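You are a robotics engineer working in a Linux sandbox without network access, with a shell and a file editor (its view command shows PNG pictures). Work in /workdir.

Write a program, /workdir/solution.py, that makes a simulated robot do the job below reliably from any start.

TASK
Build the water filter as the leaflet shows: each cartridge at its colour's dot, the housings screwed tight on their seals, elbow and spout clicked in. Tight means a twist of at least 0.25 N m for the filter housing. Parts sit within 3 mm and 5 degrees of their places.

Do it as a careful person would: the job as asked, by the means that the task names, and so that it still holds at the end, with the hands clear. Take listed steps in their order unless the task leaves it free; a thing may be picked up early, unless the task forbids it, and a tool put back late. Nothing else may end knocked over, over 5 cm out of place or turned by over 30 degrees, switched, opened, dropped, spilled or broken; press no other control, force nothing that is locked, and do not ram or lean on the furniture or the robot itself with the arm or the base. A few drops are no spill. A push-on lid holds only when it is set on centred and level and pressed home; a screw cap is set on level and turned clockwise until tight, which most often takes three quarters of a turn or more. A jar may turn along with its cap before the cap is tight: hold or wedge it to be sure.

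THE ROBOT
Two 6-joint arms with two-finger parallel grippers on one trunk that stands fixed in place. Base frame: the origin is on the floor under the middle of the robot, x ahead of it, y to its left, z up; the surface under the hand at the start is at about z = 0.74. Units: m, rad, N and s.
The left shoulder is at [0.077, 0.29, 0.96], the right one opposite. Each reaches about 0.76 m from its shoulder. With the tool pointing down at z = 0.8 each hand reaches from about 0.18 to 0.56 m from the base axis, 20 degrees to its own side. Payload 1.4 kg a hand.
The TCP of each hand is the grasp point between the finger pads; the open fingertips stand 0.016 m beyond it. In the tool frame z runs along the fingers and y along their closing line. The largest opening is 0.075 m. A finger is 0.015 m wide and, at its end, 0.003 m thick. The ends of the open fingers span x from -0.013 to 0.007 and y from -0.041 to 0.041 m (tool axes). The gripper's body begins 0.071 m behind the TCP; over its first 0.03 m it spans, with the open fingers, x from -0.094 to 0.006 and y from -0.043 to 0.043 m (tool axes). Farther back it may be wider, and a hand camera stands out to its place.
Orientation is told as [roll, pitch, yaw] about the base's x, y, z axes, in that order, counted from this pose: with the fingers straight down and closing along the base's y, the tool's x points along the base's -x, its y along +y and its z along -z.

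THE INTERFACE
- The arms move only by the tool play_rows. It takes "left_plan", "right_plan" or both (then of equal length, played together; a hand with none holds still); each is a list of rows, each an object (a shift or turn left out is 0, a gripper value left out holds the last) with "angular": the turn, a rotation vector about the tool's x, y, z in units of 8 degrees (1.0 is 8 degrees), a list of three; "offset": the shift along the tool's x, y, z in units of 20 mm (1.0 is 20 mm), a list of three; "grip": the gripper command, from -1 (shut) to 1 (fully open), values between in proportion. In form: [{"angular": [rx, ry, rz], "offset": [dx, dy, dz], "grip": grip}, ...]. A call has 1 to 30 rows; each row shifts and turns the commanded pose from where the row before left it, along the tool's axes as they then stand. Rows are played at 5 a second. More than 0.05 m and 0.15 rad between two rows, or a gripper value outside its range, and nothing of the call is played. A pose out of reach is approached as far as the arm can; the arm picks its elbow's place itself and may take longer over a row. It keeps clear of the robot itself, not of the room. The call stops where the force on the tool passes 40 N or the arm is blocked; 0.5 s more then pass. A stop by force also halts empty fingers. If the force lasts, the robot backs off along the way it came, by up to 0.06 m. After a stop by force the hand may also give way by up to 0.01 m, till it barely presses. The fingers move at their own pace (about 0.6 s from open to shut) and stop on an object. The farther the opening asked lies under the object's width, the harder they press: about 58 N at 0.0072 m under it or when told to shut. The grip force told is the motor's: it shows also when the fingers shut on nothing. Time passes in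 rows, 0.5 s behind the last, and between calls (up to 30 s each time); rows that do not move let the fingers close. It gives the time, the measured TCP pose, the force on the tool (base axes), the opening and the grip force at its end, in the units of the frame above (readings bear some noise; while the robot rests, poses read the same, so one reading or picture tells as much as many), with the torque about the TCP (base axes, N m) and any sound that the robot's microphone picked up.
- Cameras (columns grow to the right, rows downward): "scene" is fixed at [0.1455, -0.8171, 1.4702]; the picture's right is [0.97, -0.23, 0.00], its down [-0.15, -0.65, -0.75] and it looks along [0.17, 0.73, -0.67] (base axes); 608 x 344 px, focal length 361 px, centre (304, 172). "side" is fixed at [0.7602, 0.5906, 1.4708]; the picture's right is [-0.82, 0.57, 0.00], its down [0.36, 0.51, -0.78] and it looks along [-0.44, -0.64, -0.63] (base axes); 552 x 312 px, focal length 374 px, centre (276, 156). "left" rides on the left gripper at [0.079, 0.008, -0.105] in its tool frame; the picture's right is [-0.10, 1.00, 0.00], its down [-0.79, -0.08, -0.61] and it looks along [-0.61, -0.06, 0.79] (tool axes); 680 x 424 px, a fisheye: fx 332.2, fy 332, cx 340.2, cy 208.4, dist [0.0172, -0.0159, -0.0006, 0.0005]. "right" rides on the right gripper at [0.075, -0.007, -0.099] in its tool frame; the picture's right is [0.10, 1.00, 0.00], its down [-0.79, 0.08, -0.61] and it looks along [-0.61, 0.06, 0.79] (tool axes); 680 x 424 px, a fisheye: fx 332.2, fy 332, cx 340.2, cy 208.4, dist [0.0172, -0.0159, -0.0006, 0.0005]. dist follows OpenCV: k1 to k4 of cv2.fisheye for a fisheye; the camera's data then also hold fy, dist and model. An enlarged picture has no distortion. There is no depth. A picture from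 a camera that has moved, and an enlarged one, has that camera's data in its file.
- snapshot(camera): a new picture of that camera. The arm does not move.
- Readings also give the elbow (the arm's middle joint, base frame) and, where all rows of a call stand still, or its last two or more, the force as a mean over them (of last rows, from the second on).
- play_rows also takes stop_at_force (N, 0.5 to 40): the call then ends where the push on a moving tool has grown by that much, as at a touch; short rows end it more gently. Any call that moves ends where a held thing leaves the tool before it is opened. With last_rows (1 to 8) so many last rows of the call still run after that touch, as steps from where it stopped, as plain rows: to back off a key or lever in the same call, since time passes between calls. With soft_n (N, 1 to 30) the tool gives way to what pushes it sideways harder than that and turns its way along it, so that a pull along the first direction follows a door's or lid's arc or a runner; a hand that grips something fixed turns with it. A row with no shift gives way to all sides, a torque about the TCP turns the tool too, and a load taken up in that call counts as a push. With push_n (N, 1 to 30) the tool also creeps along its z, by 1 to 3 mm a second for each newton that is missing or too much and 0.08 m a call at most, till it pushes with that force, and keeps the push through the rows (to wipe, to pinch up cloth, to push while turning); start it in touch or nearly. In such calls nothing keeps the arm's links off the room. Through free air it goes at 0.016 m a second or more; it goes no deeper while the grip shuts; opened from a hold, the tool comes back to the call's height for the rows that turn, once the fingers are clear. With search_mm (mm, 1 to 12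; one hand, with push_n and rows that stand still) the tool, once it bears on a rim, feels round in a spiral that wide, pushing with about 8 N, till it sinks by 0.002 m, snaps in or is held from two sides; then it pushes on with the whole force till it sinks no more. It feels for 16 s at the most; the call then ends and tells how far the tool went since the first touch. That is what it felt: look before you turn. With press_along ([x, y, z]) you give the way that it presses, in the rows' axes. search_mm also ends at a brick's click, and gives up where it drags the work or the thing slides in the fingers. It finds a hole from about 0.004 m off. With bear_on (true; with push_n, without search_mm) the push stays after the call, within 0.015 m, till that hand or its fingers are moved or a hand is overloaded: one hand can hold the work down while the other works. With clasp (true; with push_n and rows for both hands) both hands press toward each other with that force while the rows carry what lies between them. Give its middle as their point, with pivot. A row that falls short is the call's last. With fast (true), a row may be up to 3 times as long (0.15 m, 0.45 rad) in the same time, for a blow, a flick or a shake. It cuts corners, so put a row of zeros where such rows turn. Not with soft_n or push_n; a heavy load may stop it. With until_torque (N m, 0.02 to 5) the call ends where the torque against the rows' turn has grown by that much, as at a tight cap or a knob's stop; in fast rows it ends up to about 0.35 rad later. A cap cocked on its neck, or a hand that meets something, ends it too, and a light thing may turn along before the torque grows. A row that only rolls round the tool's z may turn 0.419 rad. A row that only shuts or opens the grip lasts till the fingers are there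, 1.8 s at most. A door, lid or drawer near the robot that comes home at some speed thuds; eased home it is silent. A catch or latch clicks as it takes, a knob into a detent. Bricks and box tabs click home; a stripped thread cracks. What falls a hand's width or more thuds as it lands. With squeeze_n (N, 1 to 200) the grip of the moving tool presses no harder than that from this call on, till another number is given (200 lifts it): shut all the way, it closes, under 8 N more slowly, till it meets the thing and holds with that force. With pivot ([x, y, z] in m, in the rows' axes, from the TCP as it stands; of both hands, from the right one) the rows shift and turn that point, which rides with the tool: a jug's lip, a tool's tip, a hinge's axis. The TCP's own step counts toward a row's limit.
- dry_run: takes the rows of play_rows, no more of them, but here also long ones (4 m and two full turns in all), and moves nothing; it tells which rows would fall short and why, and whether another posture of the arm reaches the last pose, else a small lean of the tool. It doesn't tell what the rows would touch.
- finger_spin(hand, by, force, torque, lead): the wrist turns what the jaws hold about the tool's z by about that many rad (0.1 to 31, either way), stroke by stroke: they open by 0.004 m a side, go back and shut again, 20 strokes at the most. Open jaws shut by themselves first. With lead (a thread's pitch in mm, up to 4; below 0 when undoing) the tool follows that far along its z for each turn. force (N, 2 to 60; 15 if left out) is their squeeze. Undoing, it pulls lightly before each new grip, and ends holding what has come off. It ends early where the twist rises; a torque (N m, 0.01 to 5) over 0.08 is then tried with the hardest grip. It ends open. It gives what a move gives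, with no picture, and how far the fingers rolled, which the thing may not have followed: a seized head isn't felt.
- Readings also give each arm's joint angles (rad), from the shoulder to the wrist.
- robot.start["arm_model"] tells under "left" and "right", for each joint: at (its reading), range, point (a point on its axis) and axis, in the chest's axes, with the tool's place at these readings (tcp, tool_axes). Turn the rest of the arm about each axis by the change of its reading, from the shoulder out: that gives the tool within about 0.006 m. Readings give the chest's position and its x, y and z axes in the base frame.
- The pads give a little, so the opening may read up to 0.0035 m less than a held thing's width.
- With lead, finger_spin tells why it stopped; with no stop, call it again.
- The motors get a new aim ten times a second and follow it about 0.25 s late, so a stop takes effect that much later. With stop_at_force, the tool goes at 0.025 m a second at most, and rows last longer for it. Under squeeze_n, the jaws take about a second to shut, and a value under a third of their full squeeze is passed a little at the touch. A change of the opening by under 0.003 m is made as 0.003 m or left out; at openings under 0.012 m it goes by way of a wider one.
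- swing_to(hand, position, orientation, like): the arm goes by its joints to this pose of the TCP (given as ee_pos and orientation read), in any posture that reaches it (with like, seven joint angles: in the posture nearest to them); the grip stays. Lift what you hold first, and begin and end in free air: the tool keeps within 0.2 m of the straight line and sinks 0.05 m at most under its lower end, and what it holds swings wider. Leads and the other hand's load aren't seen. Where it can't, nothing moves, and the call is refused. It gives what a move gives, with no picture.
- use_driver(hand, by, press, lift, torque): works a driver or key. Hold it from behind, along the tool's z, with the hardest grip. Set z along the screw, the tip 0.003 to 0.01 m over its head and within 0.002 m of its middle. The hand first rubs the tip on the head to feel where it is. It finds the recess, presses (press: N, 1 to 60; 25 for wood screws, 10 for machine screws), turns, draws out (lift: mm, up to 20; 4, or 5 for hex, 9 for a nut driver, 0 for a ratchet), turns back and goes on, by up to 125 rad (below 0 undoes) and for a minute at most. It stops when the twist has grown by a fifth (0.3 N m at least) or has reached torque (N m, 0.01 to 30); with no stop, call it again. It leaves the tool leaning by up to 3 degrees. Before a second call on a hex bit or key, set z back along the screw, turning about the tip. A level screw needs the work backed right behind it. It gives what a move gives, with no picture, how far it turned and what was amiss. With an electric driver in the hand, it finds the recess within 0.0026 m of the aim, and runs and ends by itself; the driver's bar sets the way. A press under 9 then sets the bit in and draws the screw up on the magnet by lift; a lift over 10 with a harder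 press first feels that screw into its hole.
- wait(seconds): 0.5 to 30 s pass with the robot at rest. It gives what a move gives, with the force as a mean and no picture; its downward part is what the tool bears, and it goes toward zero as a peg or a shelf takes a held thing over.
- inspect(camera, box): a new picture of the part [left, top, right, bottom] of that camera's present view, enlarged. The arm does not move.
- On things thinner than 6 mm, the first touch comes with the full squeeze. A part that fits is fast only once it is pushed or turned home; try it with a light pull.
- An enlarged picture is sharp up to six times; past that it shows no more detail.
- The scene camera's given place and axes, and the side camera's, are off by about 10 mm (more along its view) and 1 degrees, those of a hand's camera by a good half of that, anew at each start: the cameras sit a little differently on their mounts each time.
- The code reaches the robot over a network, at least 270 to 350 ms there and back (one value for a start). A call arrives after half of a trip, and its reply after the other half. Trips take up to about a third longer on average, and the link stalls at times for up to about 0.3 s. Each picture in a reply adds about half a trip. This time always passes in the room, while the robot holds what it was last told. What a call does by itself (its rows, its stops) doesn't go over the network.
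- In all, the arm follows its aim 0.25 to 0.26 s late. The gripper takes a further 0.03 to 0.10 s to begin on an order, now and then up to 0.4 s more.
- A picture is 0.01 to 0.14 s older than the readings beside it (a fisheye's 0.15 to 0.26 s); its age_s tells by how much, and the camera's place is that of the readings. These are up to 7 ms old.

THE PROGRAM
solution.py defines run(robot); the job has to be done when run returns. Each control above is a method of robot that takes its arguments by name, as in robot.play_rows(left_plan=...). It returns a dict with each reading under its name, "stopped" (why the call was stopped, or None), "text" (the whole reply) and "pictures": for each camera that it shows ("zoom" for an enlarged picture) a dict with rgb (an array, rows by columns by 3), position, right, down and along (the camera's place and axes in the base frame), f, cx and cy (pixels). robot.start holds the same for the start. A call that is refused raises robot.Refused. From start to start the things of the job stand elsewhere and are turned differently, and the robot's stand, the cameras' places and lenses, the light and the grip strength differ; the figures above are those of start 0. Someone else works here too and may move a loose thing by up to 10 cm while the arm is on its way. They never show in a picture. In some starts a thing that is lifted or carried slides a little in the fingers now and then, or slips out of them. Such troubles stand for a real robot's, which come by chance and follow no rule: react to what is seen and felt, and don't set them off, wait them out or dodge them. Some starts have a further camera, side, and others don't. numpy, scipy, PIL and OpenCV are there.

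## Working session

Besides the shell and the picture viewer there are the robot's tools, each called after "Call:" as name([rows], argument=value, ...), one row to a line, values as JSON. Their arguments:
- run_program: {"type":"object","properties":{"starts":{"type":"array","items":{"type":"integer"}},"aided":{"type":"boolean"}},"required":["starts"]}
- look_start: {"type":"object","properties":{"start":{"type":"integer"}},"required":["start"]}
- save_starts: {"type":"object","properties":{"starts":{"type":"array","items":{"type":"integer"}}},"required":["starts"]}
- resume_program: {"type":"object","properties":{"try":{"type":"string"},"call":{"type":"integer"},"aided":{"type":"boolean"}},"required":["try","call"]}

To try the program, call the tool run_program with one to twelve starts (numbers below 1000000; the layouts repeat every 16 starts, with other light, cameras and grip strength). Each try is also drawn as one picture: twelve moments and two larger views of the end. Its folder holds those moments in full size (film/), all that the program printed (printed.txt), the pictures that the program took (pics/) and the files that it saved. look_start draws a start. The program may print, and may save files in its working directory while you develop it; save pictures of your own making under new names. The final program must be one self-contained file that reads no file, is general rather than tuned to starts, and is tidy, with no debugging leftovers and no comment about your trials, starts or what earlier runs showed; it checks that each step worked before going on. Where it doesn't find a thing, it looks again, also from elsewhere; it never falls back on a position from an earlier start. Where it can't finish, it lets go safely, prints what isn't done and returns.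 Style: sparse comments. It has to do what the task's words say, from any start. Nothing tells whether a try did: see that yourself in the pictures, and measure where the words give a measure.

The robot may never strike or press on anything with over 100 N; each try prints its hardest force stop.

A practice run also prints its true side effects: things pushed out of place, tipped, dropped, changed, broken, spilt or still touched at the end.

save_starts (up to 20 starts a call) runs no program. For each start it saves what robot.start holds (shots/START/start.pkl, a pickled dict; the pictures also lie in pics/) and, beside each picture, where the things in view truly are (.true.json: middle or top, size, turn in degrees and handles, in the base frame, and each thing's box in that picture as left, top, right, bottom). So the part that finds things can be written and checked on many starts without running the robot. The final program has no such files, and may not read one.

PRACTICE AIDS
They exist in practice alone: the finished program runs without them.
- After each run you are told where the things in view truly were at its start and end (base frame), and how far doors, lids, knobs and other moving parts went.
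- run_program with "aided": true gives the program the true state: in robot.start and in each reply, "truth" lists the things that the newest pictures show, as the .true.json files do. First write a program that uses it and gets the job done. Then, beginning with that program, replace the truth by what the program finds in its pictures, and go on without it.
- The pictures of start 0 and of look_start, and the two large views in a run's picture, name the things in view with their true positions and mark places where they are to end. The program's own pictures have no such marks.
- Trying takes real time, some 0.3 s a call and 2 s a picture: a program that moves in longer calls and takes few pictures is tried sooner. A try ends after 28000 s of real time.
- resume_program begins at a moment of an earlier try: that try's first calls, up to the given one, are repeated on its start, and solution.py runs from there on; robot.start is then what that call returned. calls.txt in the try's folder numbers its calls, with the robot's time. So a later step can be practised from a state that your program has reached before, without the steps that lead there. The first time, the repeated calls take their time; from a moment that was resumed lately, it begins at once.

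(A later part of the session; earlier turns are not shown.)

```bash
cd /workdir && cat src/i_see.py src/j_plan.py
```

```text
# ---------------------------------------------------------------- keeping track of the things

SLIDES = [np.array([far * np.cos(a), 0, far * np.sin(a), 0, turn, 0]) for turn in (0, -0.18, 0.18)
          for far, n in ((0, 1), (0.008, 6), (0.016, 10)) for a in np.arange(n) * 2 * np.pi / n]


class Watch(Cell):
    """Knows where the things of the job are."""

    def __init__(self, robot):
        super().__init__(robot)
        self.base, self.leaflet, self.rest = Base('base'), Leaflet('leaflet'), Rest('wooden rest')
        self.seals = [Seal('seal') for _ in SEATS]
        self.cartridges = [Cartridge('cartridge') for _ in SEATS]
        self.housings = [Housing('housing') for _ in SEATS]
        self.elbow, self.spout = Elbow('elbow'), Spout('spout')
        self.things = [self.base, self.leaflet, *self.cartridges, *self.seals, self.elbow, *self.housings,
                       self.spout, self.rest]
        self.dots = None

    def missing(self):
        return [t for t in self.things if t.T is None]

    def survey(self):
        views = self.scan(WORK_AREA, 16)
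        self.base.T = self.calibrate(views)
        views = self.search(views)
        dots = apply(self.base.T, SEATS * [1, 0, 0] + [0, DOT_Y, PLATE[2]])
        self.dots = colour_names([colour_at(views, dot + ball_ring(0, 0.004, 0, 5)[:, :3]) for dot in dots])
        shades = [colour_at(views, apply(c.T, ball_ring(0.085, 0.0135, 0, 8)[:, :3])) for c in self.cartridges]
        for cartridge, shade in zip(self.cartridges, colour_names(shades)):
            cartridge.name, cartridge.shade = f'{shade} cartridge', shade

    def search(self, views):
        """Looks in these pictures, and then in more, till every thing is found; gives them all."""
        chart = Chart(views)
        for more in (10, 10, 10, 0):
            for kind in dict.fromkeys(type(t) for t in self.missing()):
                self.seek(chart, [t for t in self.missing() if type(t) is kind])
                self.unseen = UNSEEN if self.leaflet.T is None else UNSEEN[:1]
            if not self.missing():
                self.unseen = []
                self.level_seals(chart.views)
                return chart.views
            note('missing', [t.name for t in self.missing()])
            chart.add(self.scan(WORK_AREA, more))
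        raise Trouble('not found: ' + ', '.join(t.name for t in self.missing()))

    def seek(self, chart, wanted):
        kind = wanted[0]
        others = lambda: [t for t in self.things if t.T is not None and not self.holder(t)
                          and {type(t), type(kind)} != {Seal, Rest}]
        free = ~footprint(others(), 0.008) & (chart.X[:, None] > 0.16) & (np.abs(chart.Y) < 0.66)
        if kind is self.leaflet:
            free &= chart.X[:, None] > self.base.T[0, 3]
        doubtful = []

        def accept(T):
            thing = wanted.pop(0)
            thing.T = T
            free[footprint([thing], 0.012)] = False

        for score, guess in islice(chart.guesses(kind, free), kind.guesses):
            share, T = locate(kind, chart.views, guess)
            if isinstance(kind, Housing) and 0.3 < share <= kind.sure:
                share, T = locate_near(kind, chart.views, T)
            if share > kind.sure and not self.overlaps(kind, T, others()):
                note('found', kind.name, round(share, 2), T[:3, 3])
                accept(T)
            else:
                doubtful.append((score * share, share, T))
            if not wanted:
                return
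        for _, share, T in sorted(doubtful, key=lambda d: -d[0])[:2 + len(wanted)]:
            if wanted and share > 0.3 and not self.overlaps(kind, T, others()):
                share, T = locate(kind, self.close_looks(kind, T, 2), T) if isinstance(kind, Part) else (1, T)
                note('close', kind.name, round(share, 2), T[:3, 3])
                if share > kind.sure - 0.15:
                    accept(T)

    def level_seals(self, views):
        """Sets the height of the loose seals by what they lie on."""
        for seal in self.seals:
            x, y, z = apply(inv(self.rest.T), seal.T[:3, 3])
            step = Rest.HIGH * (abs(x) < 0.13 and abs(y) < 0.022) - z
            if abs(step) > 0.001 and not seal.mounted and not self.holder(seal):
                seal.T = locate(seal, views, raised(seal.T, step))[1]

    def overlaps(self, thing, T, others):
        inner = [(T @ solid.T)[:3, 3] for solid in thing.solids] + [apply(T, thing.middle)]
        return any(solid.moved(t.T).distance(np.array(inner)).min() < -0.001 for t in others for solid in t.solids)

    def holder(self, thing):
        return next((arm for arm in self.arms if arm.held is thing), None)

    def in_sight(self, arm, cameras, points, skip=()):
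        """For each camera pose, the share of the points that nothing hides."""
        eyes = cameras[:, :3, 3]
        block_gripper(arm.lens, inv(arm.mount), arm.width)
        p = apply(inv(cameras), points)
        shown = arm.lens.clear(arm.lens.pixel(p), lengths(p))
        arm.lens.blocked[:] = 9
        rays = points[:, None] + unit(eyes[:, None] - points)[:, :, None] * np.arange(0.012, 0.17, 0.012)[:, None]
        other = self.other(arm)
        places, radii = other.balls(other.q, load=np.zeros((0, 4)))
        rays = rays.reshape(-1, *rays.shape[2:])
        zero = np.zeros(rays.shape[1])
        known = [solid for solid in self.solids(skip) if solid not in self.unseen]
        free = np.minimum(solid_gaps(rays, zero, known), ball_gaps(rays, zero, places, radii + 0.002)) > 0
        return (shown & free.reshape(shown.shape)).mean(1)

    def good_view(self, arm, points, skip, unlike=(), near=0.17, far=0.36, low=0.3, alone=False, berth=0.02):
        """The worth and joint angles of a look at these points, from a side unlike those given."""
        middle = points.mean(0)
        q, cameras = self.viewpoints(self.space(arm, alone=alone, berth=berth), middle, near, far, low, 200)
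        if not len(q):
            return 0.0, None
        way = cameras[:, :3, 3] - middle
        worth = self.in_sight(arm, cameras, points, skip) ** 2 * (near / lengths(way)) ** 0.5
        for side in unlike:
            worth *= lengths(np.cross(unit(way), unit(side))) ** 2
        worth *= 1 - 0.15 * np.minimum(joint_length(q - arm.q), 1)
        return worth.max(), q[worth.argmax()]

    def look_from(self, arm, points, skip, views, size):
        """An enlarged picture of these points from another side than those pictures, if there is such a side."""
        at = points.mean(0)
        unlike, near = [view.T[:3, 3] - at for view in views], max(0.17, 1.5 * size)
        for far, low, berth in ((0.36, 0.3, 0.02), (0.55, 0.15, 0.01), (0.55, 0.15, 0.01)):
            worth, q = self.good_view(arm, points, skip, unlike, near, far, low, berth=berth)
            if worth > 0.05:
                with suppress(NoWay, Short):
                    self.go(arm, q, make_way=False)
                    return [self.look(arm, at, size)]
        return []

    def close_looks(self, thing, T, count):
        """Enlarged pictures of what lies at T, from several sides."""
        points, views = thing.spots(T), []
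        for _ in range(count):
            unlike = [view.T[:3, 3] - points.mean(0) for view in views]
            options = [(*self.good_view(arm, points, [thing], unlike, low=0.6, alone=True), arm)
                       for arm in self.arms if not arm.held]
            worth, q, arm = max(options, key=lambda option: option[0])
            if worth > 0:
                views += self.visit([(arm, q)], apply(T, thing.middle), thing.reach + 0.025)
        return views

    def look_over(self, lost):
        """Looks round where a thing was last known to be, and finds it and whatever else has moved there again."""
        last = apply(lost.T, lost.middle)
        distance = lengths((WORK_AREA - last)[:, :2])
        self.park_both()
        self.unseen = UNSEEN[:1]
        views = self.scan(WORK_AREA[distance < distance.min() + 0.2], 8)
        if lost is self.base:
            found = find_base(views)
            self.move_base(self.base.T if found is None else found)
        for thing in self.things[2:]:
            if thing.T is None or self.holder(thing) or thing.fast or thing.mounted and thing is not lost:
                continue
            if thing is lost or sum(shown_points(view, thing.T, thing.outline) > 20 for view in views) > 2:
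                share, T = locate(thing, views, thing.T, 0.003)
                note('look over', thing.name, round(share, 2), twist(inv(thing.T) @ T) * 1e3)
                if share < thing.sure - 0.1:
                    thing.T, thing.mounted = None, False
                elif not thing.mounted:
                    thing.T = T
        self.search(views)

    def move_base(self, T):
        for thing in self.things:
            if thing.mounted:
                thing.T = T @ inv(self.base.T) @ thing.T
        self.base.T = T

    def near(self, point, but=None):
        return [t for t in self.things if t not in (self.base, but) and t.T is not None and norm(t.T[:3, 3] - point) < 0.3]

    def camera_errors(self, views, at, doubt=1.0):
        """A fit without terms: x[:6] is free for a part, x[6:9] moves the base, and six more each picture's camera."""
        base = np.array([0.0015, 0.0015, 0.005]) * doubt
        fit = Fit([], np.r_[[1e-6] * 6, base, np.tile([0.0012] * 3 + [0.004] * 3, len(views))])
        fit.error = lambda x, k: shift(at) @ nudge(x[6 * k + 9:6 * k + 15]) @ shift(-at)
        fit.views, fit.base = views, self.base.T
        return fit

    def register(self, views, at, doubt=1.0):
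        """Such a fit of the base in these pictures."""
        fit, outline = self.camera_errors(views, at, doubt), behind(self.base.outline, self.base.T, self.near(at))
        fit.terms = [(view, outline, lambda x, k=k, view=view: inv(fit.error(x, k) @ view.T) @ fit.base @ flat_move(x[6:9]))
                     for k, view in enumerate(views)]
        if doubt > 1:
            fit.search(20).search(10)
        return fit.search(5).refine((3, 2))

    def adopt(self, fit):
        """Takes over what such a fit says of the base and of the arms."""
        self.move_base(fit.base @ flat_move(fit.x[6:9]))
        for k, view in enumerate(fit.views):
            view.T = fit.error(fit.x, k) @ view.T
        for arm, k in {view.arm: k for k, view in enumerate(fit.views)}.items():
            arm.trim = arm.trim + np.nan_to_num(arm.chain.ik(fit.error(fit.x, k) @ arm.T) - arm.q)

    def sight_base(self, views, at):
        """Such a fit, tried more widely where the base is not where it was."""
        fit = self.register(views, at)
        if fit.share < 0.55:
            wide = self.register(views, at, 6)
            fit = wide if wide.share > fit.share + 0.05 else fit
        note('base', round(fit.share, 2), fit.count, fit.x[6:] * 1e3)
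        if fit.share < 0.4:
            drawfit(fit, 'lostbase')
            raise Lost(self.base)
        return fit

    def gauge(self, arm, views, at=None):
        """Finds how a part sits in the hand, whose own picture is the first; with at, also against the base there.

        Gives the share of the part's outline that was seen.
        """
        part, tool = arm.held, arm.T
        part.T = tool @ inv(arm.grasp)
        known = self.camera_errors(views, tool[:3, 3]) if at is None else self.sight_base(views, at)
        spread = np.array([0.002, 0.0008, 0.002, 0.015, 0.04, 0.015])
        if not part.round:
            spread[3:] = np.maximum(spread[3:], 0.05 * np.abs(arm.grasp[2, :3]))
        outline = behind(part.outline, part.T, self.near(part.T[:3, 3], part) + [self.base])

        def laid(grasp, others):
            held = lambda x: known.error(x, 0) @ tool @ nudge(x[:6]) @ inv(grasp)
            terms = [(view, outline, lambda x, k=k, view=view: inv(known.error(x, k) @ view.T) @ held(x))
                     for k, view in enumerate(views)]
            fit = Fit(terms + others, np.r_[spread, known.spread[6:]], known.x).search(8).search(4).refine((3, 2))
            fit.terms, fit.grasp = terms, grasp @ inv(nudge(fit.x[:6]))
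            return fit.refine([0])

        fit = laid(arm.grasp, known.terms)
        if fit.share < 0.6 or fit.count < 20:
            note('gauge first', round(fit.share, 2), fit.count)
            tried = [laid(arm.grasp @ nudge(slide), []) for slide in SLIDES]
            wide = laid(max(tried, key=lambda each: each.worth).grasp, known.terms)
            fit = wide if wide.worth > 1.1 * fit.worth else fit
        note('gauge', part.name, round(fit.share, 2), fit.count, twist(inv(fit.grasp) @ arm.grasp) * 1e3, fit.x[6:15] * 1e3)
        drawfit(fit, 'gauge')
        share = fit.share * min(1, fit.count / 30)
        if share > 0.3:
            known.x, arm.grasp = fit.x, fit.grasp
        self.adopt(known)
        part.T = arm.T @ inv(arm.grasp)
        return share

    def on_base(self, part, views, seat):
        """The share of a part's outline that these registered pictures show, and its pose."""
        def laid(T, reach):
            outline = behind(part.outline, T, self.near(T[:3, 3], part) + [self.base], 0.0003)
            fit = Fit([(view, outline, lambda x, view=view: inv(view.T) @ T @ nudge(x)) for view in views], part.give)
            fit.search(reach).refine((3, 2, 2))
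            return fit, T @ nudge(fit.x)

        fits = [laid(laid(T, 8)[1], 4) for T in part.standings(views, seat)]
        fit, T = max(fits, key=lambda each: each[0].worth)
        note('on base', part.name, [round(f.share, 2) for f, _ in fits], fit.count, twist(inv(self.base.T) @ T) * 1e3)
        drawfit(fit, 'onbase')
        return fit.share, T


# ---------------------------------------------------------------- choosing holds

NOTCH = np.radians(10)
TURNS = spin(NOTCH * np.arange(36))
NO_LOAD = np.zeros((0, 4))


def opening(part, width):
    return np.minimum(width + part.play, OPEN)


class Planner(Watch):
    """Chooses how to take a part so that it can be put in its place, if need be by way of the other hand.

    failures: how often the present step has gone wrong; that makes for other and narrower ways.
    """
    failures = 0

    def stances(self, arm, part, at, holds, rise, slack=0.0, push=0.0):
        """For each hold of a part at this pose: its least cost, and the part's pose (turned, if round) for it."""
        poses, slack = at @ TURNS if part.round else at[None], max(slack, 0.0007 * (self.failures - 1))
        tools = (poses[:, None] @ holds.poses).reshape(-1, 4, 4)
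        width, cost = (np.tile(each, len(poses)) for each in (holds.width, holds.cost))
        cost = cost + 0.15 * self.failures * self.rng.random(len(cost))
        steps = [tools, backed(tools), raised(tools, rise), backed(tools, BACK / 2), raised(tools, rise / 2)]
        q = np.array([arm.chain.ik(T) for T in steps])
        margin = arm.chain.margin(q).min(0)
        cost = np.where(margin > 0.09 - 20 * slack, cost + 0.6 * np.exp(-np.maximum(margin, 0) / 0.12), np.inf)
        other = self.other(arm)
        parked, solids = other.balls(self.parked(other), load=NO_LOAD), self.solids([part])
        for each in np.unique(width):
            for k, (own, span) in enumerate([(1, 1), (1, 1), (0, 0), (1, 1), (0, 0)]):
                some = np.flatnonzero((width == each) & np.isfinite(cost))
                space = Space(arm, solids + [solid.moved(at) for solid in part.solids] * own, parked,
                              opening(part, each) if span else each, NO_LOAD)
                room = space.clearance(q[k, some])
                cost[some] += np.where(room > part.room - slack, 0.1 * np.exp(-np.maximum(room, 0) / 0.003), np.inf)
        some = np.isfinite(cost)
        cost[some] += push / arm.strength(q[0, some], at[:3, 3])
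        cost = cost.reshape(len(poses), -1)
        return cost.min(0), poses[cost.argmin(0)]

    def picks(self, part):
        """For each hand, the stances for taking a part; round a flat one the fingertips may touch the table."""
        spare = max(0, TABLE + 0.004 - apply(part.T, part.middle)[2])
        found = {arm: self.stances(arm, part, raised(part.T, spare), part.holds, 0.03) for arm in self.arms}
        return {arm: (cost, raised(poses, -spare)) for arm, (cost, poses) in found.items()}

    def ends(self, part, seat):
        """For each hand, the cost of each hold in putting a part in this seat."""
        at, holds = self.base.T @ raised(seat, part.hover), part.holds.moved(part.lean)
        return {arm: self.stances(arm, part, at, holds, part.rise, push=part.push)[0] for arm in self.arms}

    def choose(self, parts, seats):
        """Which of these like parts is to go to the first of the seats."""
        picks, ends = [self.picks(part) for part in parts], [self.ends(parts[0], seat) for seat in seats]
        least = lambda pick, end: min(min((pick[arm][0] + end[arm]).min(), pick[arm][0].min() + 3) for arm in self.arms)
        cost = np.minimum([[least(pick, end) for end in ends] for pick in picks], [99] + [6] * len(seats[1:]))
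        note('choose', cost.round(1).tolist())
        orders = permutations(range(len(parts)), len(seats))
        return parts[min(orders, key=lambda order: cost[order, range(len(seats))].sum())[0]]

    def meetings(self, giver, part, gives, takes, rounds=3):
        """Hand-overs found by trying: rows of (cost, giver's hold, giver's tool pose, taker's hold, its turn)."""
        taker, rng, found = self.other(giver), self.rng, []
        solids = self.solids([part])
        tools = pose(Rotation.random(9000, random_state=rng).as_matrix(),
                     rng.uniform([0.28, -0.14, 0.9], [0.52, 0.14, 1.12], (9000, 3)))
        q = giver.chain.ik(tools)
        keep = giver.chain.margin(q) > 0.15
        tools, q = tools[keep], q[keep]
        keep = Space(giver, solids, None, OPEN, NO_LOAD).clearance(q) > 0.015
        tools, q = tools[keep], q[keep]
        chance = lambda holds: unit(np.exp(-(holds.cost - holds.cost.min()) / 0.6) ** 0.5) ** 2
        if not np.isfinite(gives.cost.min() + takes.cost.min()):
            return found
        for _ in range(rounds):
            n = 15000
            i, j, k = rng.choice(len(gives.cost), n, p=chance(gives)), rng.choice(len(takes.cost), n, p=chance(takes)), rng.integers(len(q), size=n)
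            turns = TURNS[rng.integers(len(TURNS), size=n) * part.round]
            places = tools[k] @ inv(gives.poses[i])
            taken = places @ turns @ takes.poses[j]
            steps = np.array([q[k], giver.chain.ik(backed(tools[k])), *(taker.chain.ik(backed(taken, d)) for d in (0, BACK, BACK / 3))])
            margin = np.minimum(giver.chain.margin(steps[:2]).min(0), taker.chain.margin(steps[2:]).min(0))
            cost = gives.cost[i] + takes.cost[j] + 0.6 * np.exp(-np.maximum(margin, 0) / 0.12)
            live = np.flatnonzero(margin > 0.08)[:1500]
            shut = np.array([gives.width[i], takes.width[j]])[..., None]
            widths = shut, opening(part, shut)
            for a, b, giver_open, taker_open in ((0, 2, 0, 0), (0, 2, 0, 1), (0, 2, 1, 0), (1, 2, 1, 0), (0, 3, 0, 1), (0, 4, 0, 1)):
                one = giver.balls(steps[a, live], widths[giver_open][0, live], NO_LOAD)
                two = taker.balls(steps[b, live], widths[taker_open][1, live], NO_LOAD)
                load = apply(places[live], part.balls[:, :3]), part.balls[:, 3]
                opened = [ball_gaps(*load, *hand) + 0.002 for hand in [one] * giver_open + [two] * taker_open]
                room = np.min([arm_gaps(*one, *two), solid_gaps(*load, TRUNK + solids) - 0.02,
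                               solid_gaps(two[0][:, 4:], two[1][4:], TRUNK + solids) - 0.01, *opened], 0)
                cost[live] += 0.2 * np.exp(-np.maximum(room, 0) / 0.004)
                live = live[room > 0.003]
            found += [(cost[m], i[m], tools[k[m]], j[m], turns[m]) for m in live]
        return sorted(found, key=lambda meeting: meeting[0])

    def by_way_of(self, giver, part, takes):
        """For each hold of the giver: the cost of handing over to one of these holds, and of what follows."""
        cost = np.full(len(part.holds.cost), np.inf)
        for total, i, *_ in self.meetings(giver, part, part.holds, part.holds.costing(takes), 6):
            cost[i] = min(cost[i], total + 1.0)
        return cost

    def best_pick(self, part, ends):
        """The hand, grasp and width with which to take a part; ends: the cost of each hold at its seat."""
        picks = self.picks(part)
        options = [(cost, arm, k) for arm in self.arms for k, cost in enumerate(picks[arm][0] + ends[arm])]
        for passes in (1, 2):
            if min(option[0] for option in options) < 0.8 + 1.2 * passes:
                break
            for arm in self.arms:
                if np.isfinite(picks[arm][0].min()):
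                    onward = ends[self.other(arm)] if passes == 1 else self.by_way_of(self.other(arm), part, ends[arm])
                    found = self.meetings(arm, part, part.holds.costing(picks[arm][0]), part.holds.costing(onward))
                    options += [(cost + 1.0, arm, k) for cost, k, *_ in found[:1]]
        cost, arm, k = min(options, key=lambda option: option[0])
        if not np.isfinite(cost):
            raise Trouble(f'no way was found to take the {part.name}')
        part.T = picks[arm][1][k]
        return arm, part.holds.poses[k], part.holds.width[k]

    def best_meeting(self, giver, part, hold, ends):
        """For the next hand-over: the giver's tool pose, and the taker's turn round the part, grasp and width."""
        taker = self.other(giver)
        found = self.meetings(giver, part, hold, part.holds.costing(ends[taker]), 5)
        found = found or self.meetings(giver, part, hold, part.holds.costing(self.by_way_of(taker, part, ends[giver])), 5)
        if not found:
            raise Trouble(f'no way was found to pass the {part.name} to the other hand')
        _, _, tool, k, turn = found[0]
        return tool, turn, part.holds.poses[k], part.holds.width[k]

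    def best_rest(self, arm):
        """A pose of the held part on a free piece of the table, and the height over it at which it can be let go."""
        part, rng, n = arm.held, self.rng, 6000
        spots = rng.uniform([0.25, -0.5, 0], [0.55, 0.5, 0], (n, 3))
        rests = np.array([rest for rest, _ in part.rests])[rng.integers(len(part.rests), size=n)]
        poses = shift(spots) @ spin(rng.uniform(0, 2 * np.pi, n)) @ rests @ spin(rng.uniform(0, 2 * np.pi, n) * part.round)
        places, solids = apply(poses, part.balls[:, :3]), TRUNK + self.solids()
        room = np.min([solid.distance(places).min(1) for solid in solids], 0)
        poses = poses[np.argsort(-np.minimum(room, 0.08))[:(room > 0.04).sum()]]
        space = self.space(arm, alone=True, width=opening(part, arm.span), load=NO_LOAD)
        for height in (0.001, 0.01, 0.03, 0.06):
            tools = raised(poses, height) @ arm.grasp
            free = np.min([space.clearance_at(T) for T in (tools, backed(tools), raised(tools, 0.04))], 0) > 0.001
            if free.any():
                return poses[free.argmax()], height
        raise Trouble(f'no place was found to set the {part.name} down')

    def best_push(self, part):
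        """The hand, grasp and width with which a part that stands in its port can be pushed hardest."""
        costs = [self.stances(arm, part, part.T, part.holds, 0.0, 0.001, 80)[0] for arm in self.arms]
        side, k = np.unravel_index(np.argmin(costs), np.shape(costs))
        if not np.isfinite(costs[side][k]):
            raise Trouble(f'no way was found to push the {part.name}')
        return self.arms[side], part.holds.poses[k], part.holds.width[k]

    def best_stroke(self, part):
        """The hand, hold and turns (falling) of a long stroke that screws an upright part in, and its easiest turn."""
        options, tools = [], (shift(part.T[:3, 3]) @ TURNS)[:, None] @ part.holds.poses
        for arm in self.arms:
            space, q = self.space(arm, alone=True, width=OPEN), arm.chain.ik(tools)
            drag = np.nan_to_num(np.abs(np.roll(q, 1, 0) - q) @ FRICTION / NOTCH, nan=9)
            free = arm.chain.margin(q) > 0.08
            free[free] = space.clearance(q[free]) > 0.004
            free &= np.roll(free, 1, 0) & (drag < 1.0)
            runs = np.cumprod([np.roll(free, k, 0) for k in range(18)], 0)
            worth = (runs * [1 - 0.6 * np.roll(drag, k, 0) for k in range(18)]).sum(0) * (1 - 0.5 * part.holds.cost)
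            worth[free] *= space.clearance_at(backed(tools[free])) > 0.004
            first, k = np.unravel_index(worth.argmax(), worth.shape)
            notches = first - np.arange(runs[:, first, k].sum() + 1)
            if worth[first, k] > 0:
                easiest = notches[drag[notches[:max(len(notches) - 2, 1)], k].argmin()]
                options.append((worth[first, k], arm, part.holds.poses[k], NOTCH * notches, NOTCH * easiest))
        if not options:
            raise Trouble(f'no way was found to turn the {part.name}')
        return max(options, key=lambda option: option[0])[1:]
```

```bash
cd /workdir && cat src/k_hands.py
```

```text
# ---------------------------------------------------------------- taking, passing and setting down

def single(grasp, width):
    return Holds(np.r_[grasp.ravel(), width, 0])


class Hands(Planner):
    """Moves the parts."""

    def bring(self, part):
        """Takes a part and passes it on till it is held so that it can go to its seat.

        Gives the hand, and the pose on the base at which the part is to be let go.
        """
        ends, at = self.ends(part, part.seat), self.base.T @ raised(part.seat, part.hover)
        if not self.holder(part):
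            self.pick(part, *self.best_pick(part, ends))
        for _ in range(4):
            arm = self.holder(part)
            hold = single(arm.grasp, arm.span)
            cost, poses = self.stances(arm, part, at, hold.moved(part.lean), part.rise, slack=0.003)
            if np.isfinite(cost[0]):
                return arm, inv(self.base.T) @ poses[0]
            self.hand_over(arm, part, *self.best_meeting(arm, part, hold, ends))
        raise Trouble(f'no good hold of the {part.name} was reached')

    def pick(self, part, arm, grasp, width):
        self.preset(arm, opening(part, width))
        self.go(arm, arm.chain.ik(backed(part.T @ grasp)))
        view = self.look(arm, apply(part.T, part.middle), part.reach + 0.02)
        share, T = locate(part, [view], part.T, 0.003)
        note('pick', part.name, arm.name, round(share, 2), (apply(T, part.middle) - apply(part.T, part.middle)) * 1e3)
        if share < part.sure - 0.15:
            raise Lost(part)
        part.T = T
        self.seize(arm, part, grasp, width)
        self.line(arm, raised(arm.T, 0.03))
        self.check_hold(arm)

    def seize(self, arm, part, grasp, width):
        tool = part.T @ grasp
        way = tool[:3, 2]
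        self.line(arm, backed(tool, 0.028))
        self.settle(arm, backed(tool, 0.028), way, 0.0015, tries=2)
        self.line(arm, tool, 0.007)
        self.settle(arm, tool, way, tries=3)
        off = twist(inv(tool) @ arm.T)
        self.grip(arm, 0, part.squeeze)
        note('seize', off * 1e3, arm.width, width)
        if not -0.005 < arm.width - width < 0.003:
            self.let_go(arm, opening(part, width))
            raise Lost(part)
        arm.held, arm.span, arm.grasp = part, width, grasp @ nudge(off * [1, 0, 1, 0, 1, 0])

    def check_hold(self, arm):
        """Sees how the part sits in the hand; where its own camera can't tell, the other one helps."""
        views = [self.look_at_held(arm)]
        if self.gauge(arm, views) < 0.45:
            part = arm.held
            views += self.look_from(self.other(arm), part.spots(part.T), [], views, part.reach + 0.03)
            if self.gauge(arm, views) < 0.3:
                raise Trouble(f'the {part.name} is not seen in the fingers')

    def look_at_held(self, arm):
        """A picture by this hand of the part that it, or else the other hand, holds."""
        holder = arm if arm.held else self.other(arm)
        return self.look(arm, apply(holder.T @ inv(holder.grasp), holder.held.middle), holder.held.reach + 0.02)

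    def ease(self, arm):
        """Ends a push."""
        if np.any(arm.torque):
            arm.sense = np.zeros(6)
            self.follow(arm, arm.q, False)

    def let_go(self, arm, width):
        self.ease(arm)
        tool, arm.held = arm.T, None
        self.grip(arm, width)
        for distance in (BACK, BACK / 2):
            if arm.chain.margin(arm.chain.ik(backed(tool, distance))) > 0.02:
                return self.line(arm, backed(tool, distance), 0.01)

    def put_down(self, arm):
        part, (T, height) = arm.held, self.best_rest(arm)
        self.go(arm, arm.chain.ik(raised(T, height + 0.04) @ arm.grasp))
        self.line(arm, raised(T, height) @ arm.grasp, 0.005, free=False)
        part.T = T
        self.let_go(arm, opening(part, arm.span))

    def hand_over(self, giver, part, tool, turn, grasp, width):
        taker = self.other(giver)
        note('hand over', part.name, giver.name)
        self.park(taker)
        self.grip(taker, opening(part, width))
        self.go(giver, giver.chain.ik(tool))
        self.check_hold(giver)
        self.go(taker, taker.chain.ik(backed(part.T @ turn @ grasp)), make_way=False)
        if self.gauge(giver, [self.look_at_held(giver), self.look_at_held(taker)]) < 0.3:
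            raise Trouble(f'the {part.name} is not seen in the fingers')
        self.seize(taker, part, turn @ grasp, width)
        taker.grasp = inv(turn) @ taker.grasp
        self.let_go(giver, opening(part, giver.span))
        self.check_hold(taker)

    def take_aim(self, arm, part):
        """Corrects the pose of a mounted part by what this hand's camera shows."""
        view = self.look(arm, apply(part.T, part.middle), part.reach + 0.02)
        middle = shift(apply(part.T, part.middle))
        before, after = inv(view.T) @ middle, inv(middle) @ part.T
        outline = behind(part.outline, part.T, self.near(part.T[:3, 3], part))
        fit = Fit([(view, outline, lambda x: before @ nudge(x) @ after)], [0.0015] * 3 + [0.012] * 3)
        fit.search(10).search(5).refine((3, 2, 2))
        note('aim', round(fit.share, 2), fit.count, fit.x * 1e3)
        drawfit(fit, 'aim')
        if fit.share > 0.4:
            part.T = middle @ nudge(fit.x) @ after

    def both_look(self, arm, places, size):
        """Enlarged pictures of the held part and these places; the other hand takes those that this one can't."""
        points = np.vstack([place + ball_ring(0, arm.held.foot, 0, 6)[:, :3] for place in places])
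        sees = self.in_sight(arm, (arm.T @ arm.mount)[None], points, [])[0] > 0.4
        views = [self.look(arm, points.mean(0), size) if sees else self.look_at_held(arm)]
        for _ in range(2 - sees):
            views += self.look_from(self.other(arm), points, [], views[1 - sees:], size)
        return views

    def line_up(self, arm, seat, *heights):
        """Brings the held part down over its seat (on the base), and looks at both at each of these heights."""
        part, goal = arm.held, lambda height: raised(self.base.T @ seat @ arm.grasp, height)
        self.go(arm, arm.chain.ik(goal(part.rise)))
        for height in heights:
            for _ in range(3):
                self.line(arm, goal(height))
                places = (self.base.T @ seat)[:3, 3] + np.outer([0.012, height + 0.005], EZ)
                views = self.both_look(arm, places, 0.065 + 0.35 * height)
                if self.gauge(arm, views, places.mean(0)) < 0.3:
                    raise Trouble(f'the {part.name} is not seen in the fingers')
                distance, angle = gap(part.T, raised(self.base.T @ seat, height))
                if distance < 0.006 and angle < 0.06:
                    break
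            if height != heights[-1]:
                self.line(arm, goal(height))

    def lower(self, arm, seat, height, force, left):
        """Lines the held part's lower end up at this height over its seat, and lets it sink till little is left."""
        tool, end = self.base.T @ seat @ arm.grasp, inv(arm.grasp)[:3, 3]
        self.settle(arm, raised(tool, height), -EZ, 0.0009, end)
        height = self.sink(arm, tool, end, force)
        note('left', round(height * 1e3, 1))
        if height > left:
            raise Trouble(f'the {arm.held.name} did not go down on its seat')

    def measure(self, arm, part):
        """How a mounted part truly stands to its seat, as pictures from two sides or more show it."""
        size, other = part.reach + 0.035, self.other(arm)
        foot = apply(self.base.T @ part.seat, ball_ring(0.008, part.foot + 0.008, 0, 6)[:, :3])
        points = np.vstack([foot, part.spots(self.base.T @ part.seat)])
        sees = self.in_sight(arm, (arm.T @ arm.mount)[None], points, [part])[0] > 0.6
        views = [self.look(arm, points.mean(0), size)] if sees else []
        for count in (2, 3):
            for each in (other, arm, other):
                if len(views) < count:
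                    views += self.look_from(each, points, [part], views[-1:], size)
            self.adopt(self.sight_base(views, points.mean(0)))
            seat = self.base.T @ part.seat
            share, T = self.on_base(part, views, seat)
            if share > 0.45:
                break
        if share < 0.35 and not part.fast:
            raise Lost(part)
        return inv(seat) @ T if share >= 0.35 else np.eye(4)

    def bear(self, arm, tools, point, force, way=-EZ, **options):
        """Goes through these poses of the tool, pushing a point of it down as hard as given."""
        q = arm.chain.ik(tools)
        torque = np.array([force * way @ arm.chain.jacobian(each, at)[:3] for each, at in zip(q, apply(tools, point))])
        torque[0] = (torque[0] + arm.torque) / 2
        return self.follow(arm, q, False, torque, **options)

    def sink(self, arm, tool, point, most=4.0, step=0.005):
        """Lowers a point of the tool to where this pose has it, pushing where it is held up; gives the height left."""
        force, goal = 0.0, apply(tool, point)
        height = lambda: apply(arm.T, point)[2] - goal[2]
        for _ in range(60):
            before = height()
            self.bear(arm, blend(arm.T, raised(tool, max(before - step, min(before, 0) - 0.002)), [0.5, 1]), point, force)
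            note('sink', force, (apply(arm.T, point) - goal) * 1e3, arm.force)
            if before - height() > 0.001 and height() > -0.006:
                force = 0.0 if height() > 0.004 else force
            elif force >= most:
                break
            else:
                force = min(force + 2.5, most)
        return height()
```

```bash
cd /workdir && cat src/l_job.py src/dev1.py exp9.py
```

```text
# ---------------------------------------------------------------- the job

THREAD_TURN, TWIST, SCREWED_DOWN = 4 * np.pi, 0.6, 0.034
TIP_CORNERS = np.stack(grid([0.006, -0.005], [-0.002, 0.002], [0.0154]), 1)


def leaning_tools():
    """Orientations of a hand that points about downward."""
    azimuth, lean, roll = (np.radians(a) for a in grid(range(0, 360, 30), range(5, 56, 10), range(0, 360, 15)))
    return pose(rot(lean[:, None] * turned(EX, EZ, azimuth))) @ spin(roll) @ pose(DOWN)


class Job(Hands):
    """Builds the filter. Seats are poses in the base's frame."""

    def build(self):
        self.persist(self.survey)
        places = SEATS[[1, 0, 2]]
        self.fit_alike(self.seals, shift(places + EZ * PLATE[2]), self.fit_seal)
        for place, dot in zip(places, np.take(self.dots, [1, 0, 2])):
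            cartridge = next(each for each in self.cartridges if each.shade == dot)
            cartridge.seat = shift(place + EZ * BOSS_TOP)
            self.persist(self.fit_cartridge, cartridge)
        self.fit_alike(self.housings, shift(places + EZ * SCREWED_DOWN), self.fit_housing)
        for part in (self.elbow, self.spout):
            self.persist(self.plug_in, part)

    def fit_alike(self, parts, seats, step):
        for left in range(sum(not part.done for part in parts), 0, -1):
            part = self.choose([each for each in parts if not each.done], seats[-left:])
            part.seat = seats[-left]
            self.persist(step, part)

    def persist(self, step, *parts):
        """Does a step, going on from where things stand each time that it goes wrong."""
        trouble = None
        for self.failures in range(7):
            try:
                if trouble:
                    self.recover(trouble)
                step(*parts)
                break
            except (Trouble, ValueError) as error:
                trouble = error
                note('TROUBLE', step.__name__, repr(error), '' if isinstance(error, Trouble) else traceback.format_exc())
        else:
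            raise trouble
        self.failures = 0
        for part in parts:
            part.done = True
            note('DONE', part.name, true_of(self, part.name.split()[0]))
        save(self)

    def recover(self, trouble):
        self.get_clear()
        for arm in self.arms:
            if arm.held and self.failures % 3 == 0:
                part = arm.held
                self.put_down(arm)
                trouble = Lost(part)
        if isinstance(trouble, Lost) and not self.holder(trouble.thing):
            self.call('wait', seconds=3)
            self.look_over(trouble.thing)
        elif self.unseen and self.base.T is not None:
            self.search(self.scan(WORK_AREA, 10))

    def get_clear(self):
        """Ends any push, and takes the hands out of narrow places."""
        for arm in self.arms:
            with suppress(Trouble):
                self.ease(arm)
                if arm.held:
                    part = arm.held
                    off = (inv(self.base.T @ raised(part.seat, part.hover)) @ arm.T @ inv(arm.grasp))[:3, 3]
                    if norm(off[:2]) < 0.03 and off[2] < part.rise:
                        self.line(arm, raised(arm.T, part.rise - off[2]), 0.008)
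                elif Space(arm, self.solids()[len(self.unseen):]).clearance(arm.q, -0.5)[0] < 0.01:
                    self.let_go(arm, min(arm.width + 0.015, OPEN))

    def stand_back(self):
        self.get_clear()
        for arm in self.arms:
            with suppress(Trouble):
                if arm.held:
                    self.put_down(arm)
                self.go(arm, self.parked(arm))

    def fit_seal(self, seal):
        arm = self.nearest_arm(seal) if seal.mounted else self.loop_seal(seal)
        for _ in range(7):
            ring = apply(self.measure(arm, seal), ball_ring(seal.HIGH, seal.HELD[0], 0, 72)[:, :3])
            out, height = lengths(ring[:, :2]), ring[:, 2]
            far, top = out.argmax(), height.argmax()
            if out[far] > 0.045:
                raise Lost(seal)
            if out[far] > 0.0295 and height[top] > 0.014:
                low, start = max(height[far] - 0.006, 0.0005), out[far] + 0.009
                stroke = [(start, low + 0.005), (start, low), (out[far], low), (seal.OUTER, low)]
                arm = self.poke(seal, ring[far], stroke, arm)
            elif height[top] > seal.HIGH + 0.002:
                r, z = min(out[top], 0.0265), height[top]
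                stroke = [(r, max(z, 0.016) + 0.005), (r, z), (r, z - 0.003), (0.0265, min(z - 0.006, 0.016)), (0.0265, 0.01)]
                arm = self.poke(seal, ring[top], np.maximum(stroke, [0, 0.0075]), arm)
            else:
                return
        raise Trouble('a seal does not lie flat')

    def nearest_arm(self, part):
        return min(self.arms, key=lambda arm: gap(arm.T, part.T)[0])

    def loop_seal(self, seal):
        """Loops the ring's far side over the boss, draws it up to the wall and drops it."""
        arm, over = self.bring(seal)
        self.line_up(arm, over @ seal.lean, 0.014)

        def tool(out, height):
            """The held side this far from the boss's axis, and this high."""
            return self.base.T @ over @ shift([out, 0, height - over[2, 3]] - seal.HELD) @ seal.lean @ arm.grasp

        self.line(arm, tool(0.022, 0.067))
        self.settle(arm, tool(0.022, 0.0635), -EZ, 0.0008)
        for step in ((0.022, 0.0515), (0.0262, 0.0505)):
            self.line(arm, tool(*step), 0.003, free=False)
            note('lasso', (apply(inv(self.base.T @ over) @ arm.T @ inv(arm.grasp), seal.HELD) + EZ * over[2, 3]) * 1e3)
        arm.held, seal.mounted, seal.T = None, True, self.base.T @ seal.seat
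        self.grip(arm, arm.width + 0.006)
        self.line(arm, raised(arm.T, 0.035), 0.008)
        return arm

    def poke(self, seal, toward, stroke, first):
        """Draws a fingertip along a stroke (radii and heights) on one side of a seal's boss; gives the hand used."""
        spot = lambda out, height: apply(self.base.T @ seal.seat, out * unit(toward * [1, 1, 0]) + height * EZ)
        turns = leaning_tools()
        corners = TIP_CORNERS[apply(turns, TIP_CORNERS)[..., 2].argmin(1)]
        above = [stroke[0][0], 0.05]
        tools = np.array([shift(spot(*each)) @ turns @ shift(-corners) for each in (stroke[1], stroke[-1], above)])
        options = []
        for arm in self.arms:
            q = arm.chain.ik(tools)
            margin = arm.chain.margin(q).min(0)
            room, rub = (np.min([self.space(arm, skip, alone=True, width=0.0).clearance(each) for each in q[:2]], 0)
                         for skip in ([seal, self.base], [seal]))
            cost = 0.6 * np.exp(-np.maximum(margin, 0) / 0.12) - 300 * np.minimum(rub, 0.001) + 0.5 * joint_length(q[2] - arm.q)
            cost = np.where((margin > 0.06) & (room > 0.005), cost + 0.2 * (arm is not first), np.inf)
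            options.append((cost.min(), arm, cost.argmin()))
        cost, arm, k = min(options, key=lambda option: option[0])
        note('poke', arm.name, round(cost, 2), np.round(np.array(stroke) * 1e3).tolist(), turns[k][:3, 2])
        if not np.isfinite(cost):
            raise Trouble('no way was found to press the seal down')
        goal = lambda out, height: shift(spot(out, height)) @ turns[k] @ shift(-corners[k])
        self.preset(arm, 0.0, 10)
        self.go(arm, arm.chain.ik(goal(*above)))
        self.line(arm, goal(above[0], 0.036))
        self.adopt(self.sight_base([self.look(arm, spot(*stroke[-1]), 0.07)], spot(*stroke[-1])))
        self.settle(arm, goal(*stroke[0]), -EZ, 0.0008, corners[k])
        self.follow(arm, arm.chain.ik(np.array([goal(*each) for each in stroke[1:]])), False)
        note('poked', (apply(arm.T, corners[k]) - spot(*stroke[-1])) * 1e3)
        self.line(arm, goal(max(above[0], stroke[-1][0]), above[1]))
        return arm

    def fit_cartridge(self, cartridge):
        arm = self.nearest_arm(cartridge) if cartridge.mounted else self.set_on(cartridge, [0.022], 0.018, 3)
        if self.measure(arm, cartridge)[2, 3] > 0.004:
            raise Trouble(f'the {cartridge.name} is not down on its peg')

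    def fit_housing(self, housing):
        if not housing.mounted:
            self.set_on(housing, [housing.rise, 0.016], 0.011, 5)
            housing.wound = 0.0
        arm = self.nearest_arm(housing) if housing.fast else self.screw(housing)
        housing.fast = True
        if self.measure(arm, housing)[2, 3] > 0.0015:
            housing.fast = False
            raise Trouble('a housing is not screwed down')
        housing.T = self.base.T @ housing.seat

    def set_on(self, part, looks, height, force):
        """Stands a part on its seat; looks: the heights at which it is lined up on the way down."""
        arm, seat = self.bring(part)
        self.line_up(arm, seat, *looks)
        self.lower(arm, seat, height, force, 0.0035)
        part.mounted, part.T = True, self.base.T @ seat
        self.let_go(arm, opening(part, arm.span))
        return arm

    def screw(self, housing):
        """Turns a housing clockwise, stroke by stroke, till it is tight."""
        arm, hold, turns, easiest = self.best_stroke(housing)
        note('stroke', arm.name, hold[:3, 2], np.degrees(turns[[0, -1]]), np.degrees(easiest))
        self.preset(arm, OPEN)
        self.go(self.other(arm), self.parked(self.other(arm)))
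        seat = housing.T
        self.go(arm, arm.chain.ik(backed(shift(seat[:3, 3]) @ spin(turns[0]) @ hold)))
        self.take_aim(arm, housing)
        axis, housing.T = shift(np.r_[apply(housing.T, 0.05 * EZ)[:2], seat[2, 3]]), seat
        self.line(arm, axis @ spin(turns[0]) @ hold)
        turn, stiff, drags = turns[0], False, [0.1, 0.1]
        for _ in range(40):
            self.grip(arm, 0, 45)
            if abs(arm.width - 2 * housing.RADIUS) > 0.004:
                raise Lost(housing)
            before = arm.T
            tight = stiff and self.tighten(arm, axis, np.median(drags))
            stiff = not stiff and self.stroke(arm, axis, turn - turns[-1], THREAD_TURN - housing.wound, drags)
            self.ease(arm)
            turned_by = wrap(angle_about(EZ, arm.T[:3, 1], before[:3, 1]) - 1.5) + 1.5
            housing.wound += turned_by
            note('turned', round(np.degrees(housing.wound)), stiff, np.round(drags[-3:], 2), arm.moment)
            self.grip(arm, OPEN)
            reached, turn = turn - turned_by, easiest if stiff else turns[0]
            back = np.linspace(reached, turn, int(abs(turn - reached) / 0.12) + 2)
            self.follow(arm, arm.chain.ik(axis @ spin(back) @ hold))
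            if tight or housing.wound > 2 * THREAD_TURN:
                break
        self.line(arm, backed(axis @ spin(turn) @ hold))
        if not tight:
            raise Trouble('a housing does not get tight')
        return arm

    def stroke(self, arm, axis, most, slack, drags):
        """Turns the hand clockwise about an axis, slowly once the slack is used up; tells whether it got stiff.

        drags: the torques met so far, which this adds to.
        """
        grasp, done = inv(axis) @ arm.T, 0.0
        while done < most - 0.05:
            steps = np.arange(1, 8) * (0.1 if done < slack - 0.9 else 0.04)
            steps = done + steps * min(1, (most - done) / steps[-1])
            try:
                self.bear(arm, axis @ spin(-steps) @ grasp, inv(grasp)[:3, 3], 4, until_torque=0.4)
            except Stopped:
                return True
            done, torque = steps[-1], self.twisting(arm, axis)[0]
            if torque > np.median(drags) + 0.35:
                return True
            drags.append(torque)
        return False

    def twisting(self, arm, axis):
        """The clockwise torque that the joints give beyond their friction, and their rates in that turn."""
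        rate = (arm.chain.ik(axis @ spin(-0.01) @ inv(axis) @ arm.T) - arm.q) / 0.01
        return rate @ (STIFFNESS * (arm.aim - arm.reading) - arm.torque) - np.abs(rate) @ FRICTION, rate

    def tighten(self, arm, axis, drag):
        """Twists with a set torque beyond the drag of free turning; tells whether the housing stood up to it."""
        for _ in range(4):
            rate = self.twisting(arm, axis)[1]
            lead = rate * (TWIST + drag) / (rate ** 2 @ STIFFNESS)
            self.follow(arm, arm.q + lead * np.array([[0.5], [1], [1], [1]]), False)
            note('tighten', self.twisting(arm, axis)[0], drag, arm.moment + np.cross(arm.T[:3, 3] - axis[:3, 3], arm.force))
            if self.twisting(arm, axis)[0] > 0.7 * TWIST + drag:
                return True
        return False

    def plug_in(self, part):
        arm = self.nearest_arm(part) if part.fast else self.push_home(part)
        for _ in range(4):
            off = self.measure(arm, part)
            part.T = self.base.T @ part.seat @ off
            if not part.fast:
                raise Trouble(f'the {part.name} did not snap in')
            turn = angle_about(EZ, EX, off[:3, 0])
            if abs(turn) < 0.05:
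                return
            arm = self.take_again(part)
            axis, arm.held = shift(part.T[:3, 3]), None
            self.follow(arm, arm.chain.ik(axis @ spin(np.linspace(0, -turn, 4)[1:]) @ inv(axis) @ arm.T), False)
            part.T = arm.T @ inv(arm.grasp)
            self.let_go(arm, opening(part, arm.span))
        raise Trouble(f'the {part.name} does not point outward')

    def take_again(self, part):
        """Takes hold of a part that stands in its port."""
        arm, grasp, width = self.best_push(part)
        self.preset(arm, opening(part, width))
        self.go(arm, arm.chain.ik(backed(part.T @ grasp)))
        self.take_aim(arm, part)
        self.seize(arm, part, grasp, width)
        self.grip(arm, 0)
        return arm

    def push_home(self, part):
        if part.mounted:
            arm, self.heard = self.take_again(part), ''
        else:
            arm, seat = self.bring(part)
            self.grip(arm, 0)
            self.line_up(arm, seat, 0.026)
            self.heard = ''
            self.lower(arm, seat, 0.022, 2.5, 0.006)
        arm.held, part.mounted, part.T = None, True, self.base.T @ part.seat
        with suppress(Stopped, Short):
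            self.snap(arm, part.T)
        part.fast = 'snap' in self.heard
        self.let_go(arm, opening(part, arm.span))
        return arm

    def snap(self, arm, seat):
        """Pushes a held stem down its hole ever harder, and then rocks it, till it is heard to snap in.

        Where the arm is too weak for a straight push, it pushes a little aslant.
        """
        stem = apply(inv(arm.grasp), EZ * 0.01)
        slant, azimuth = grid([0, 0.1, 0.2, 0.3], np.radians(range(0, 360, 30)))
        ways = slant[:, None] * turned(EX, EZ, azimuth) - EZ
        strength = arm.strength(arm.q, seat[:3, 3], ways[:, None])
        most = min(strength.max(), 34)
        note('strength', strength[0], most)
        for force in [*np.arange(6, most, 2), most, most, most]:
            if 'snap' in self.heard:
                return
            way = ways[np.argmin(np.where(strength >= force, slant - 0.001 * strength, np.inf))]
            place = shift(apply(arm.T, stem) - seat[:3, 3] - 0.011 * EZ) @ seat
            rocks = [spin(0.035 * side, axis) for side in (1, -1) for axis in (EX, EY)] * int(force == most)
            self.bear(arm, place @ np.array([np.eye(4), *rocks, np.eye(4)]) @ arm.grasp, stem, force, way)
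            note('snap', round(force, 1), way, twist(inv(seat) @ arm.T @ inv(arm.grasp)) * 1e3, arm.force)
import pickle, time, base64, zlib, traceback
np.set_printoptions(precision=4, suppress=True, linewidth=200)
LOG=[]; NOTE=open('note.txt','w') if 'NOFILE' not in globals() else None; NCALL=[0]
def note(*a):
    print(f'[{NCALL[0]}]',*a,file=NOTE,flush=True)
def packview(v):
    d={k:x for k,x in v.__dict__.items() if k not in ('soft','blocked','cache','arm')}
    d['arm']=v.arm.name; d['rgb']=cv2.imencode('.png',v.rgb)[1]
    return d
def drawfit(fit,name):
    out={}
    for view,place,rows,uv,n in fit.outlines():
        im=out.setdefault(id(view),view.rgb[:,:,::-1].copy())
        if len(rows):
            d,g=best_edges(*edge_peaks(view,uv,n,rows,2*view.zoom**.5),0,2*view.zoom**.5)
            for p,dd,gg in zip(uv,d,g):
                cv2.circle(im,tuple(int(round(a*4)) for a in p),5,(0,255,0) if abs(dd)<1.2 and gg>0.25 else (0,0,255),-1,cv2.LINE_AA,2)
    ims=list(out.values()); h=max(i.shape[0] for i in ims)
    cv2.imwrite(f'f{NCALL[0]:03d}_{name}.jpg',np.hstack([cv2.copyMakeBorder(i,0,h-i.shape[0],0,0,0) for i in ims]))
class Spy:
    def __init__(s,robot): s.r=robot; s.start=robot.start; s.Refused=robot.Refused; s.job=None; s.truth=None
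    def __getattr__(s,name):
        def f(**k):
            NCALL[0]+=1
            r=getattr(s.r,name)(**k)
            if r.get('truth'): s.truth=r['truth']
            LOG.append(dict(n=NCALL[0],wall=time.time(),cpu=time.process_time(),name=name,k={a:(len(b) if a.endswith('plan') else b) for a,b in k.items()},r={a:b for a,b in r.items() if a not in('pictures',)}))
            if r.get('stopped'): note('STOPPED',r['stopped'])
            for line in r.get('text','').splitlines():
                if any(w in line.lower() for w in ('click','sound','thud','heard','crack','microphone')): note('SOUND',line,[a for a in r if 'left' not in a and 'right' not in a])
            return r
        return f
def plain(o,job,top=False):
    if not top:
        if any(o is a for a in job.arms): return ('@arm',o.name)
        if any(o is t for t in job.things): return ('@thing',[o is t for t in job.things].index(True))
    if isinstance(o,(list,tuple)): return ('@seq',type(o).__name__,[plain(x,job) for x in o])
    if isinstance(o,dict): return ('@dict',[(plain(k,job),plain(v,job)) for k,v in o.items()])
    if type(o).__name__ in globals() and hasattr(o,'__dict__'):
        d={k:v for k,v in o.__dict__.items() if k not in('robot','fit','cache','soft','blocked','rgb','views') and not callable(v)}
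        return ('@obj',type(o).__name__,{k:plain(v,job) for k,v in d.items()})
    return o
def revive(o,job):
    if isinstance(o,tuple):
        if o[0]=='@arm': return job.arms[HANDS.index(o[1])]
        if o[0]=='@thing': return job.things[o[1]]
        if o[0]=='@seq': return (list if o[1]=='list' else tuple)(revive(x,job) for x in o[2])
        if o[0]=='@dict': return {revive(k,job):revive(v,job) for k,v in o[1]}
        if o[0]=='@obj':
            x=globals()[o[1]].__new__(globals()[o[1]]); x.__dict__.update({k:revive(v,job) for k,v in o[2].items()})
            if o[1]=='View': x.blocked=np.full((x.h,x.w),9.,np.float32)
            return x
    return o
def save(job):
    S=dict(n=NCALL[0],job=plain(job,job,True),arms=[plain(a,job,True) for a in job.arms],things=[plain(t,job,True) for t in job.things])
    open(f'ck{NCALL[0]:04d}.pkl','wb').write(zlib.compress(pickle.dumps(S))); note('CHECKPOINT')
def load(cls,robot,data):
    S=pickle.loads(zlib.decompress(data)); job=cls.__new__(cls); NCALL[0]=S['n']
    job.arms=[Arm.__new__(Arm) for _ in HANDS]; job.things=[globals()[t[1]].__new__(globals()[t[1]]) for t in S['things']]
    for x,o in zip(job.arms+job.things,S['arms']+S['things']): x.__dict__.update({k:revive(v,job) for k,v in o[2].items()})
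    for a in job.arms: a.__dict__.setdefault('trim',np.zeros(6))
    for t in job.things: t.__dict__.setdefault('mounted',False)
    job.__dict__.update({k:revive(v,job) for k,v in S['job'][2].items() if k not in('arms','things')}); job.robot=robot
    return job
def begin(cls,robot):
    robot=Spy(robot)
    job=load(cls,robot,base64.b64decode(STATE)) if 'STATE' in globals() else cls(robot)
    play=job.play
    def played(arm,aims,*a,**k):
        try: return play(arm,aims,*a,**k)
        finally: LOG[-1].update(arm=arm.name,aim=np.array(aims)[-1],reading=arm.reading.copy(),T=arm.T,J=arm.motors.jacobian(arm.reading,arm.motors.fk(arm.reading)[:3,3]))
    job.play=played
    return job
def true_of(job,name,cam='scene'):
    """true things by name, in the true base's frame (mm), with yaw"""
    r=job.call('snapshot',camera=cam); th=r.get('truth') or []
    b=[t for t in th if 'base' in t['name']]
    if b: job.trueB=pose(rot(EZ*np.radians(b[0]['yaw'])),b[0]['centre'][:2]+[.74])
    return [(t['name'][:14],(apply(inv(job.trueB),t['centre'])*1000).round(1).tolist(),t.get('yaw'),t.get('size')) for t in th if name in t['name']]
def finish():
    pickle.dump(LOG,open('log.pkl','wb'))
SHOTS=[]
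def shot(c,at,flush=False,size=.045):
    ims=[c.look(a,at,size).rgb[:,:,::-1] for a in c.arms]; SHOTS.append(cv2.resize(np.vstack(ims),(300,600),interpolation=cv2.INTER_AREA))
    if flush: cv2.imwrite(f's{NCALL[0]:03d}.jpg',np.hstack(SHOTS)); SHOTS.clear()
def run(robot):
    c=begin(Job,robot)
    persist=c.persist
    c.persist=lambda step,*parts: None if (parts[0].done if parts else c.dots is not None) else persist(step,*parts)
    try:
        c.build()
    except Exception:
        note(traceback.format_exc()); print('EXC'); save(c)
    try: c.stand_back()
    except Exception: note(traceback.format_exc()); print('EXC2')
    finish()
```

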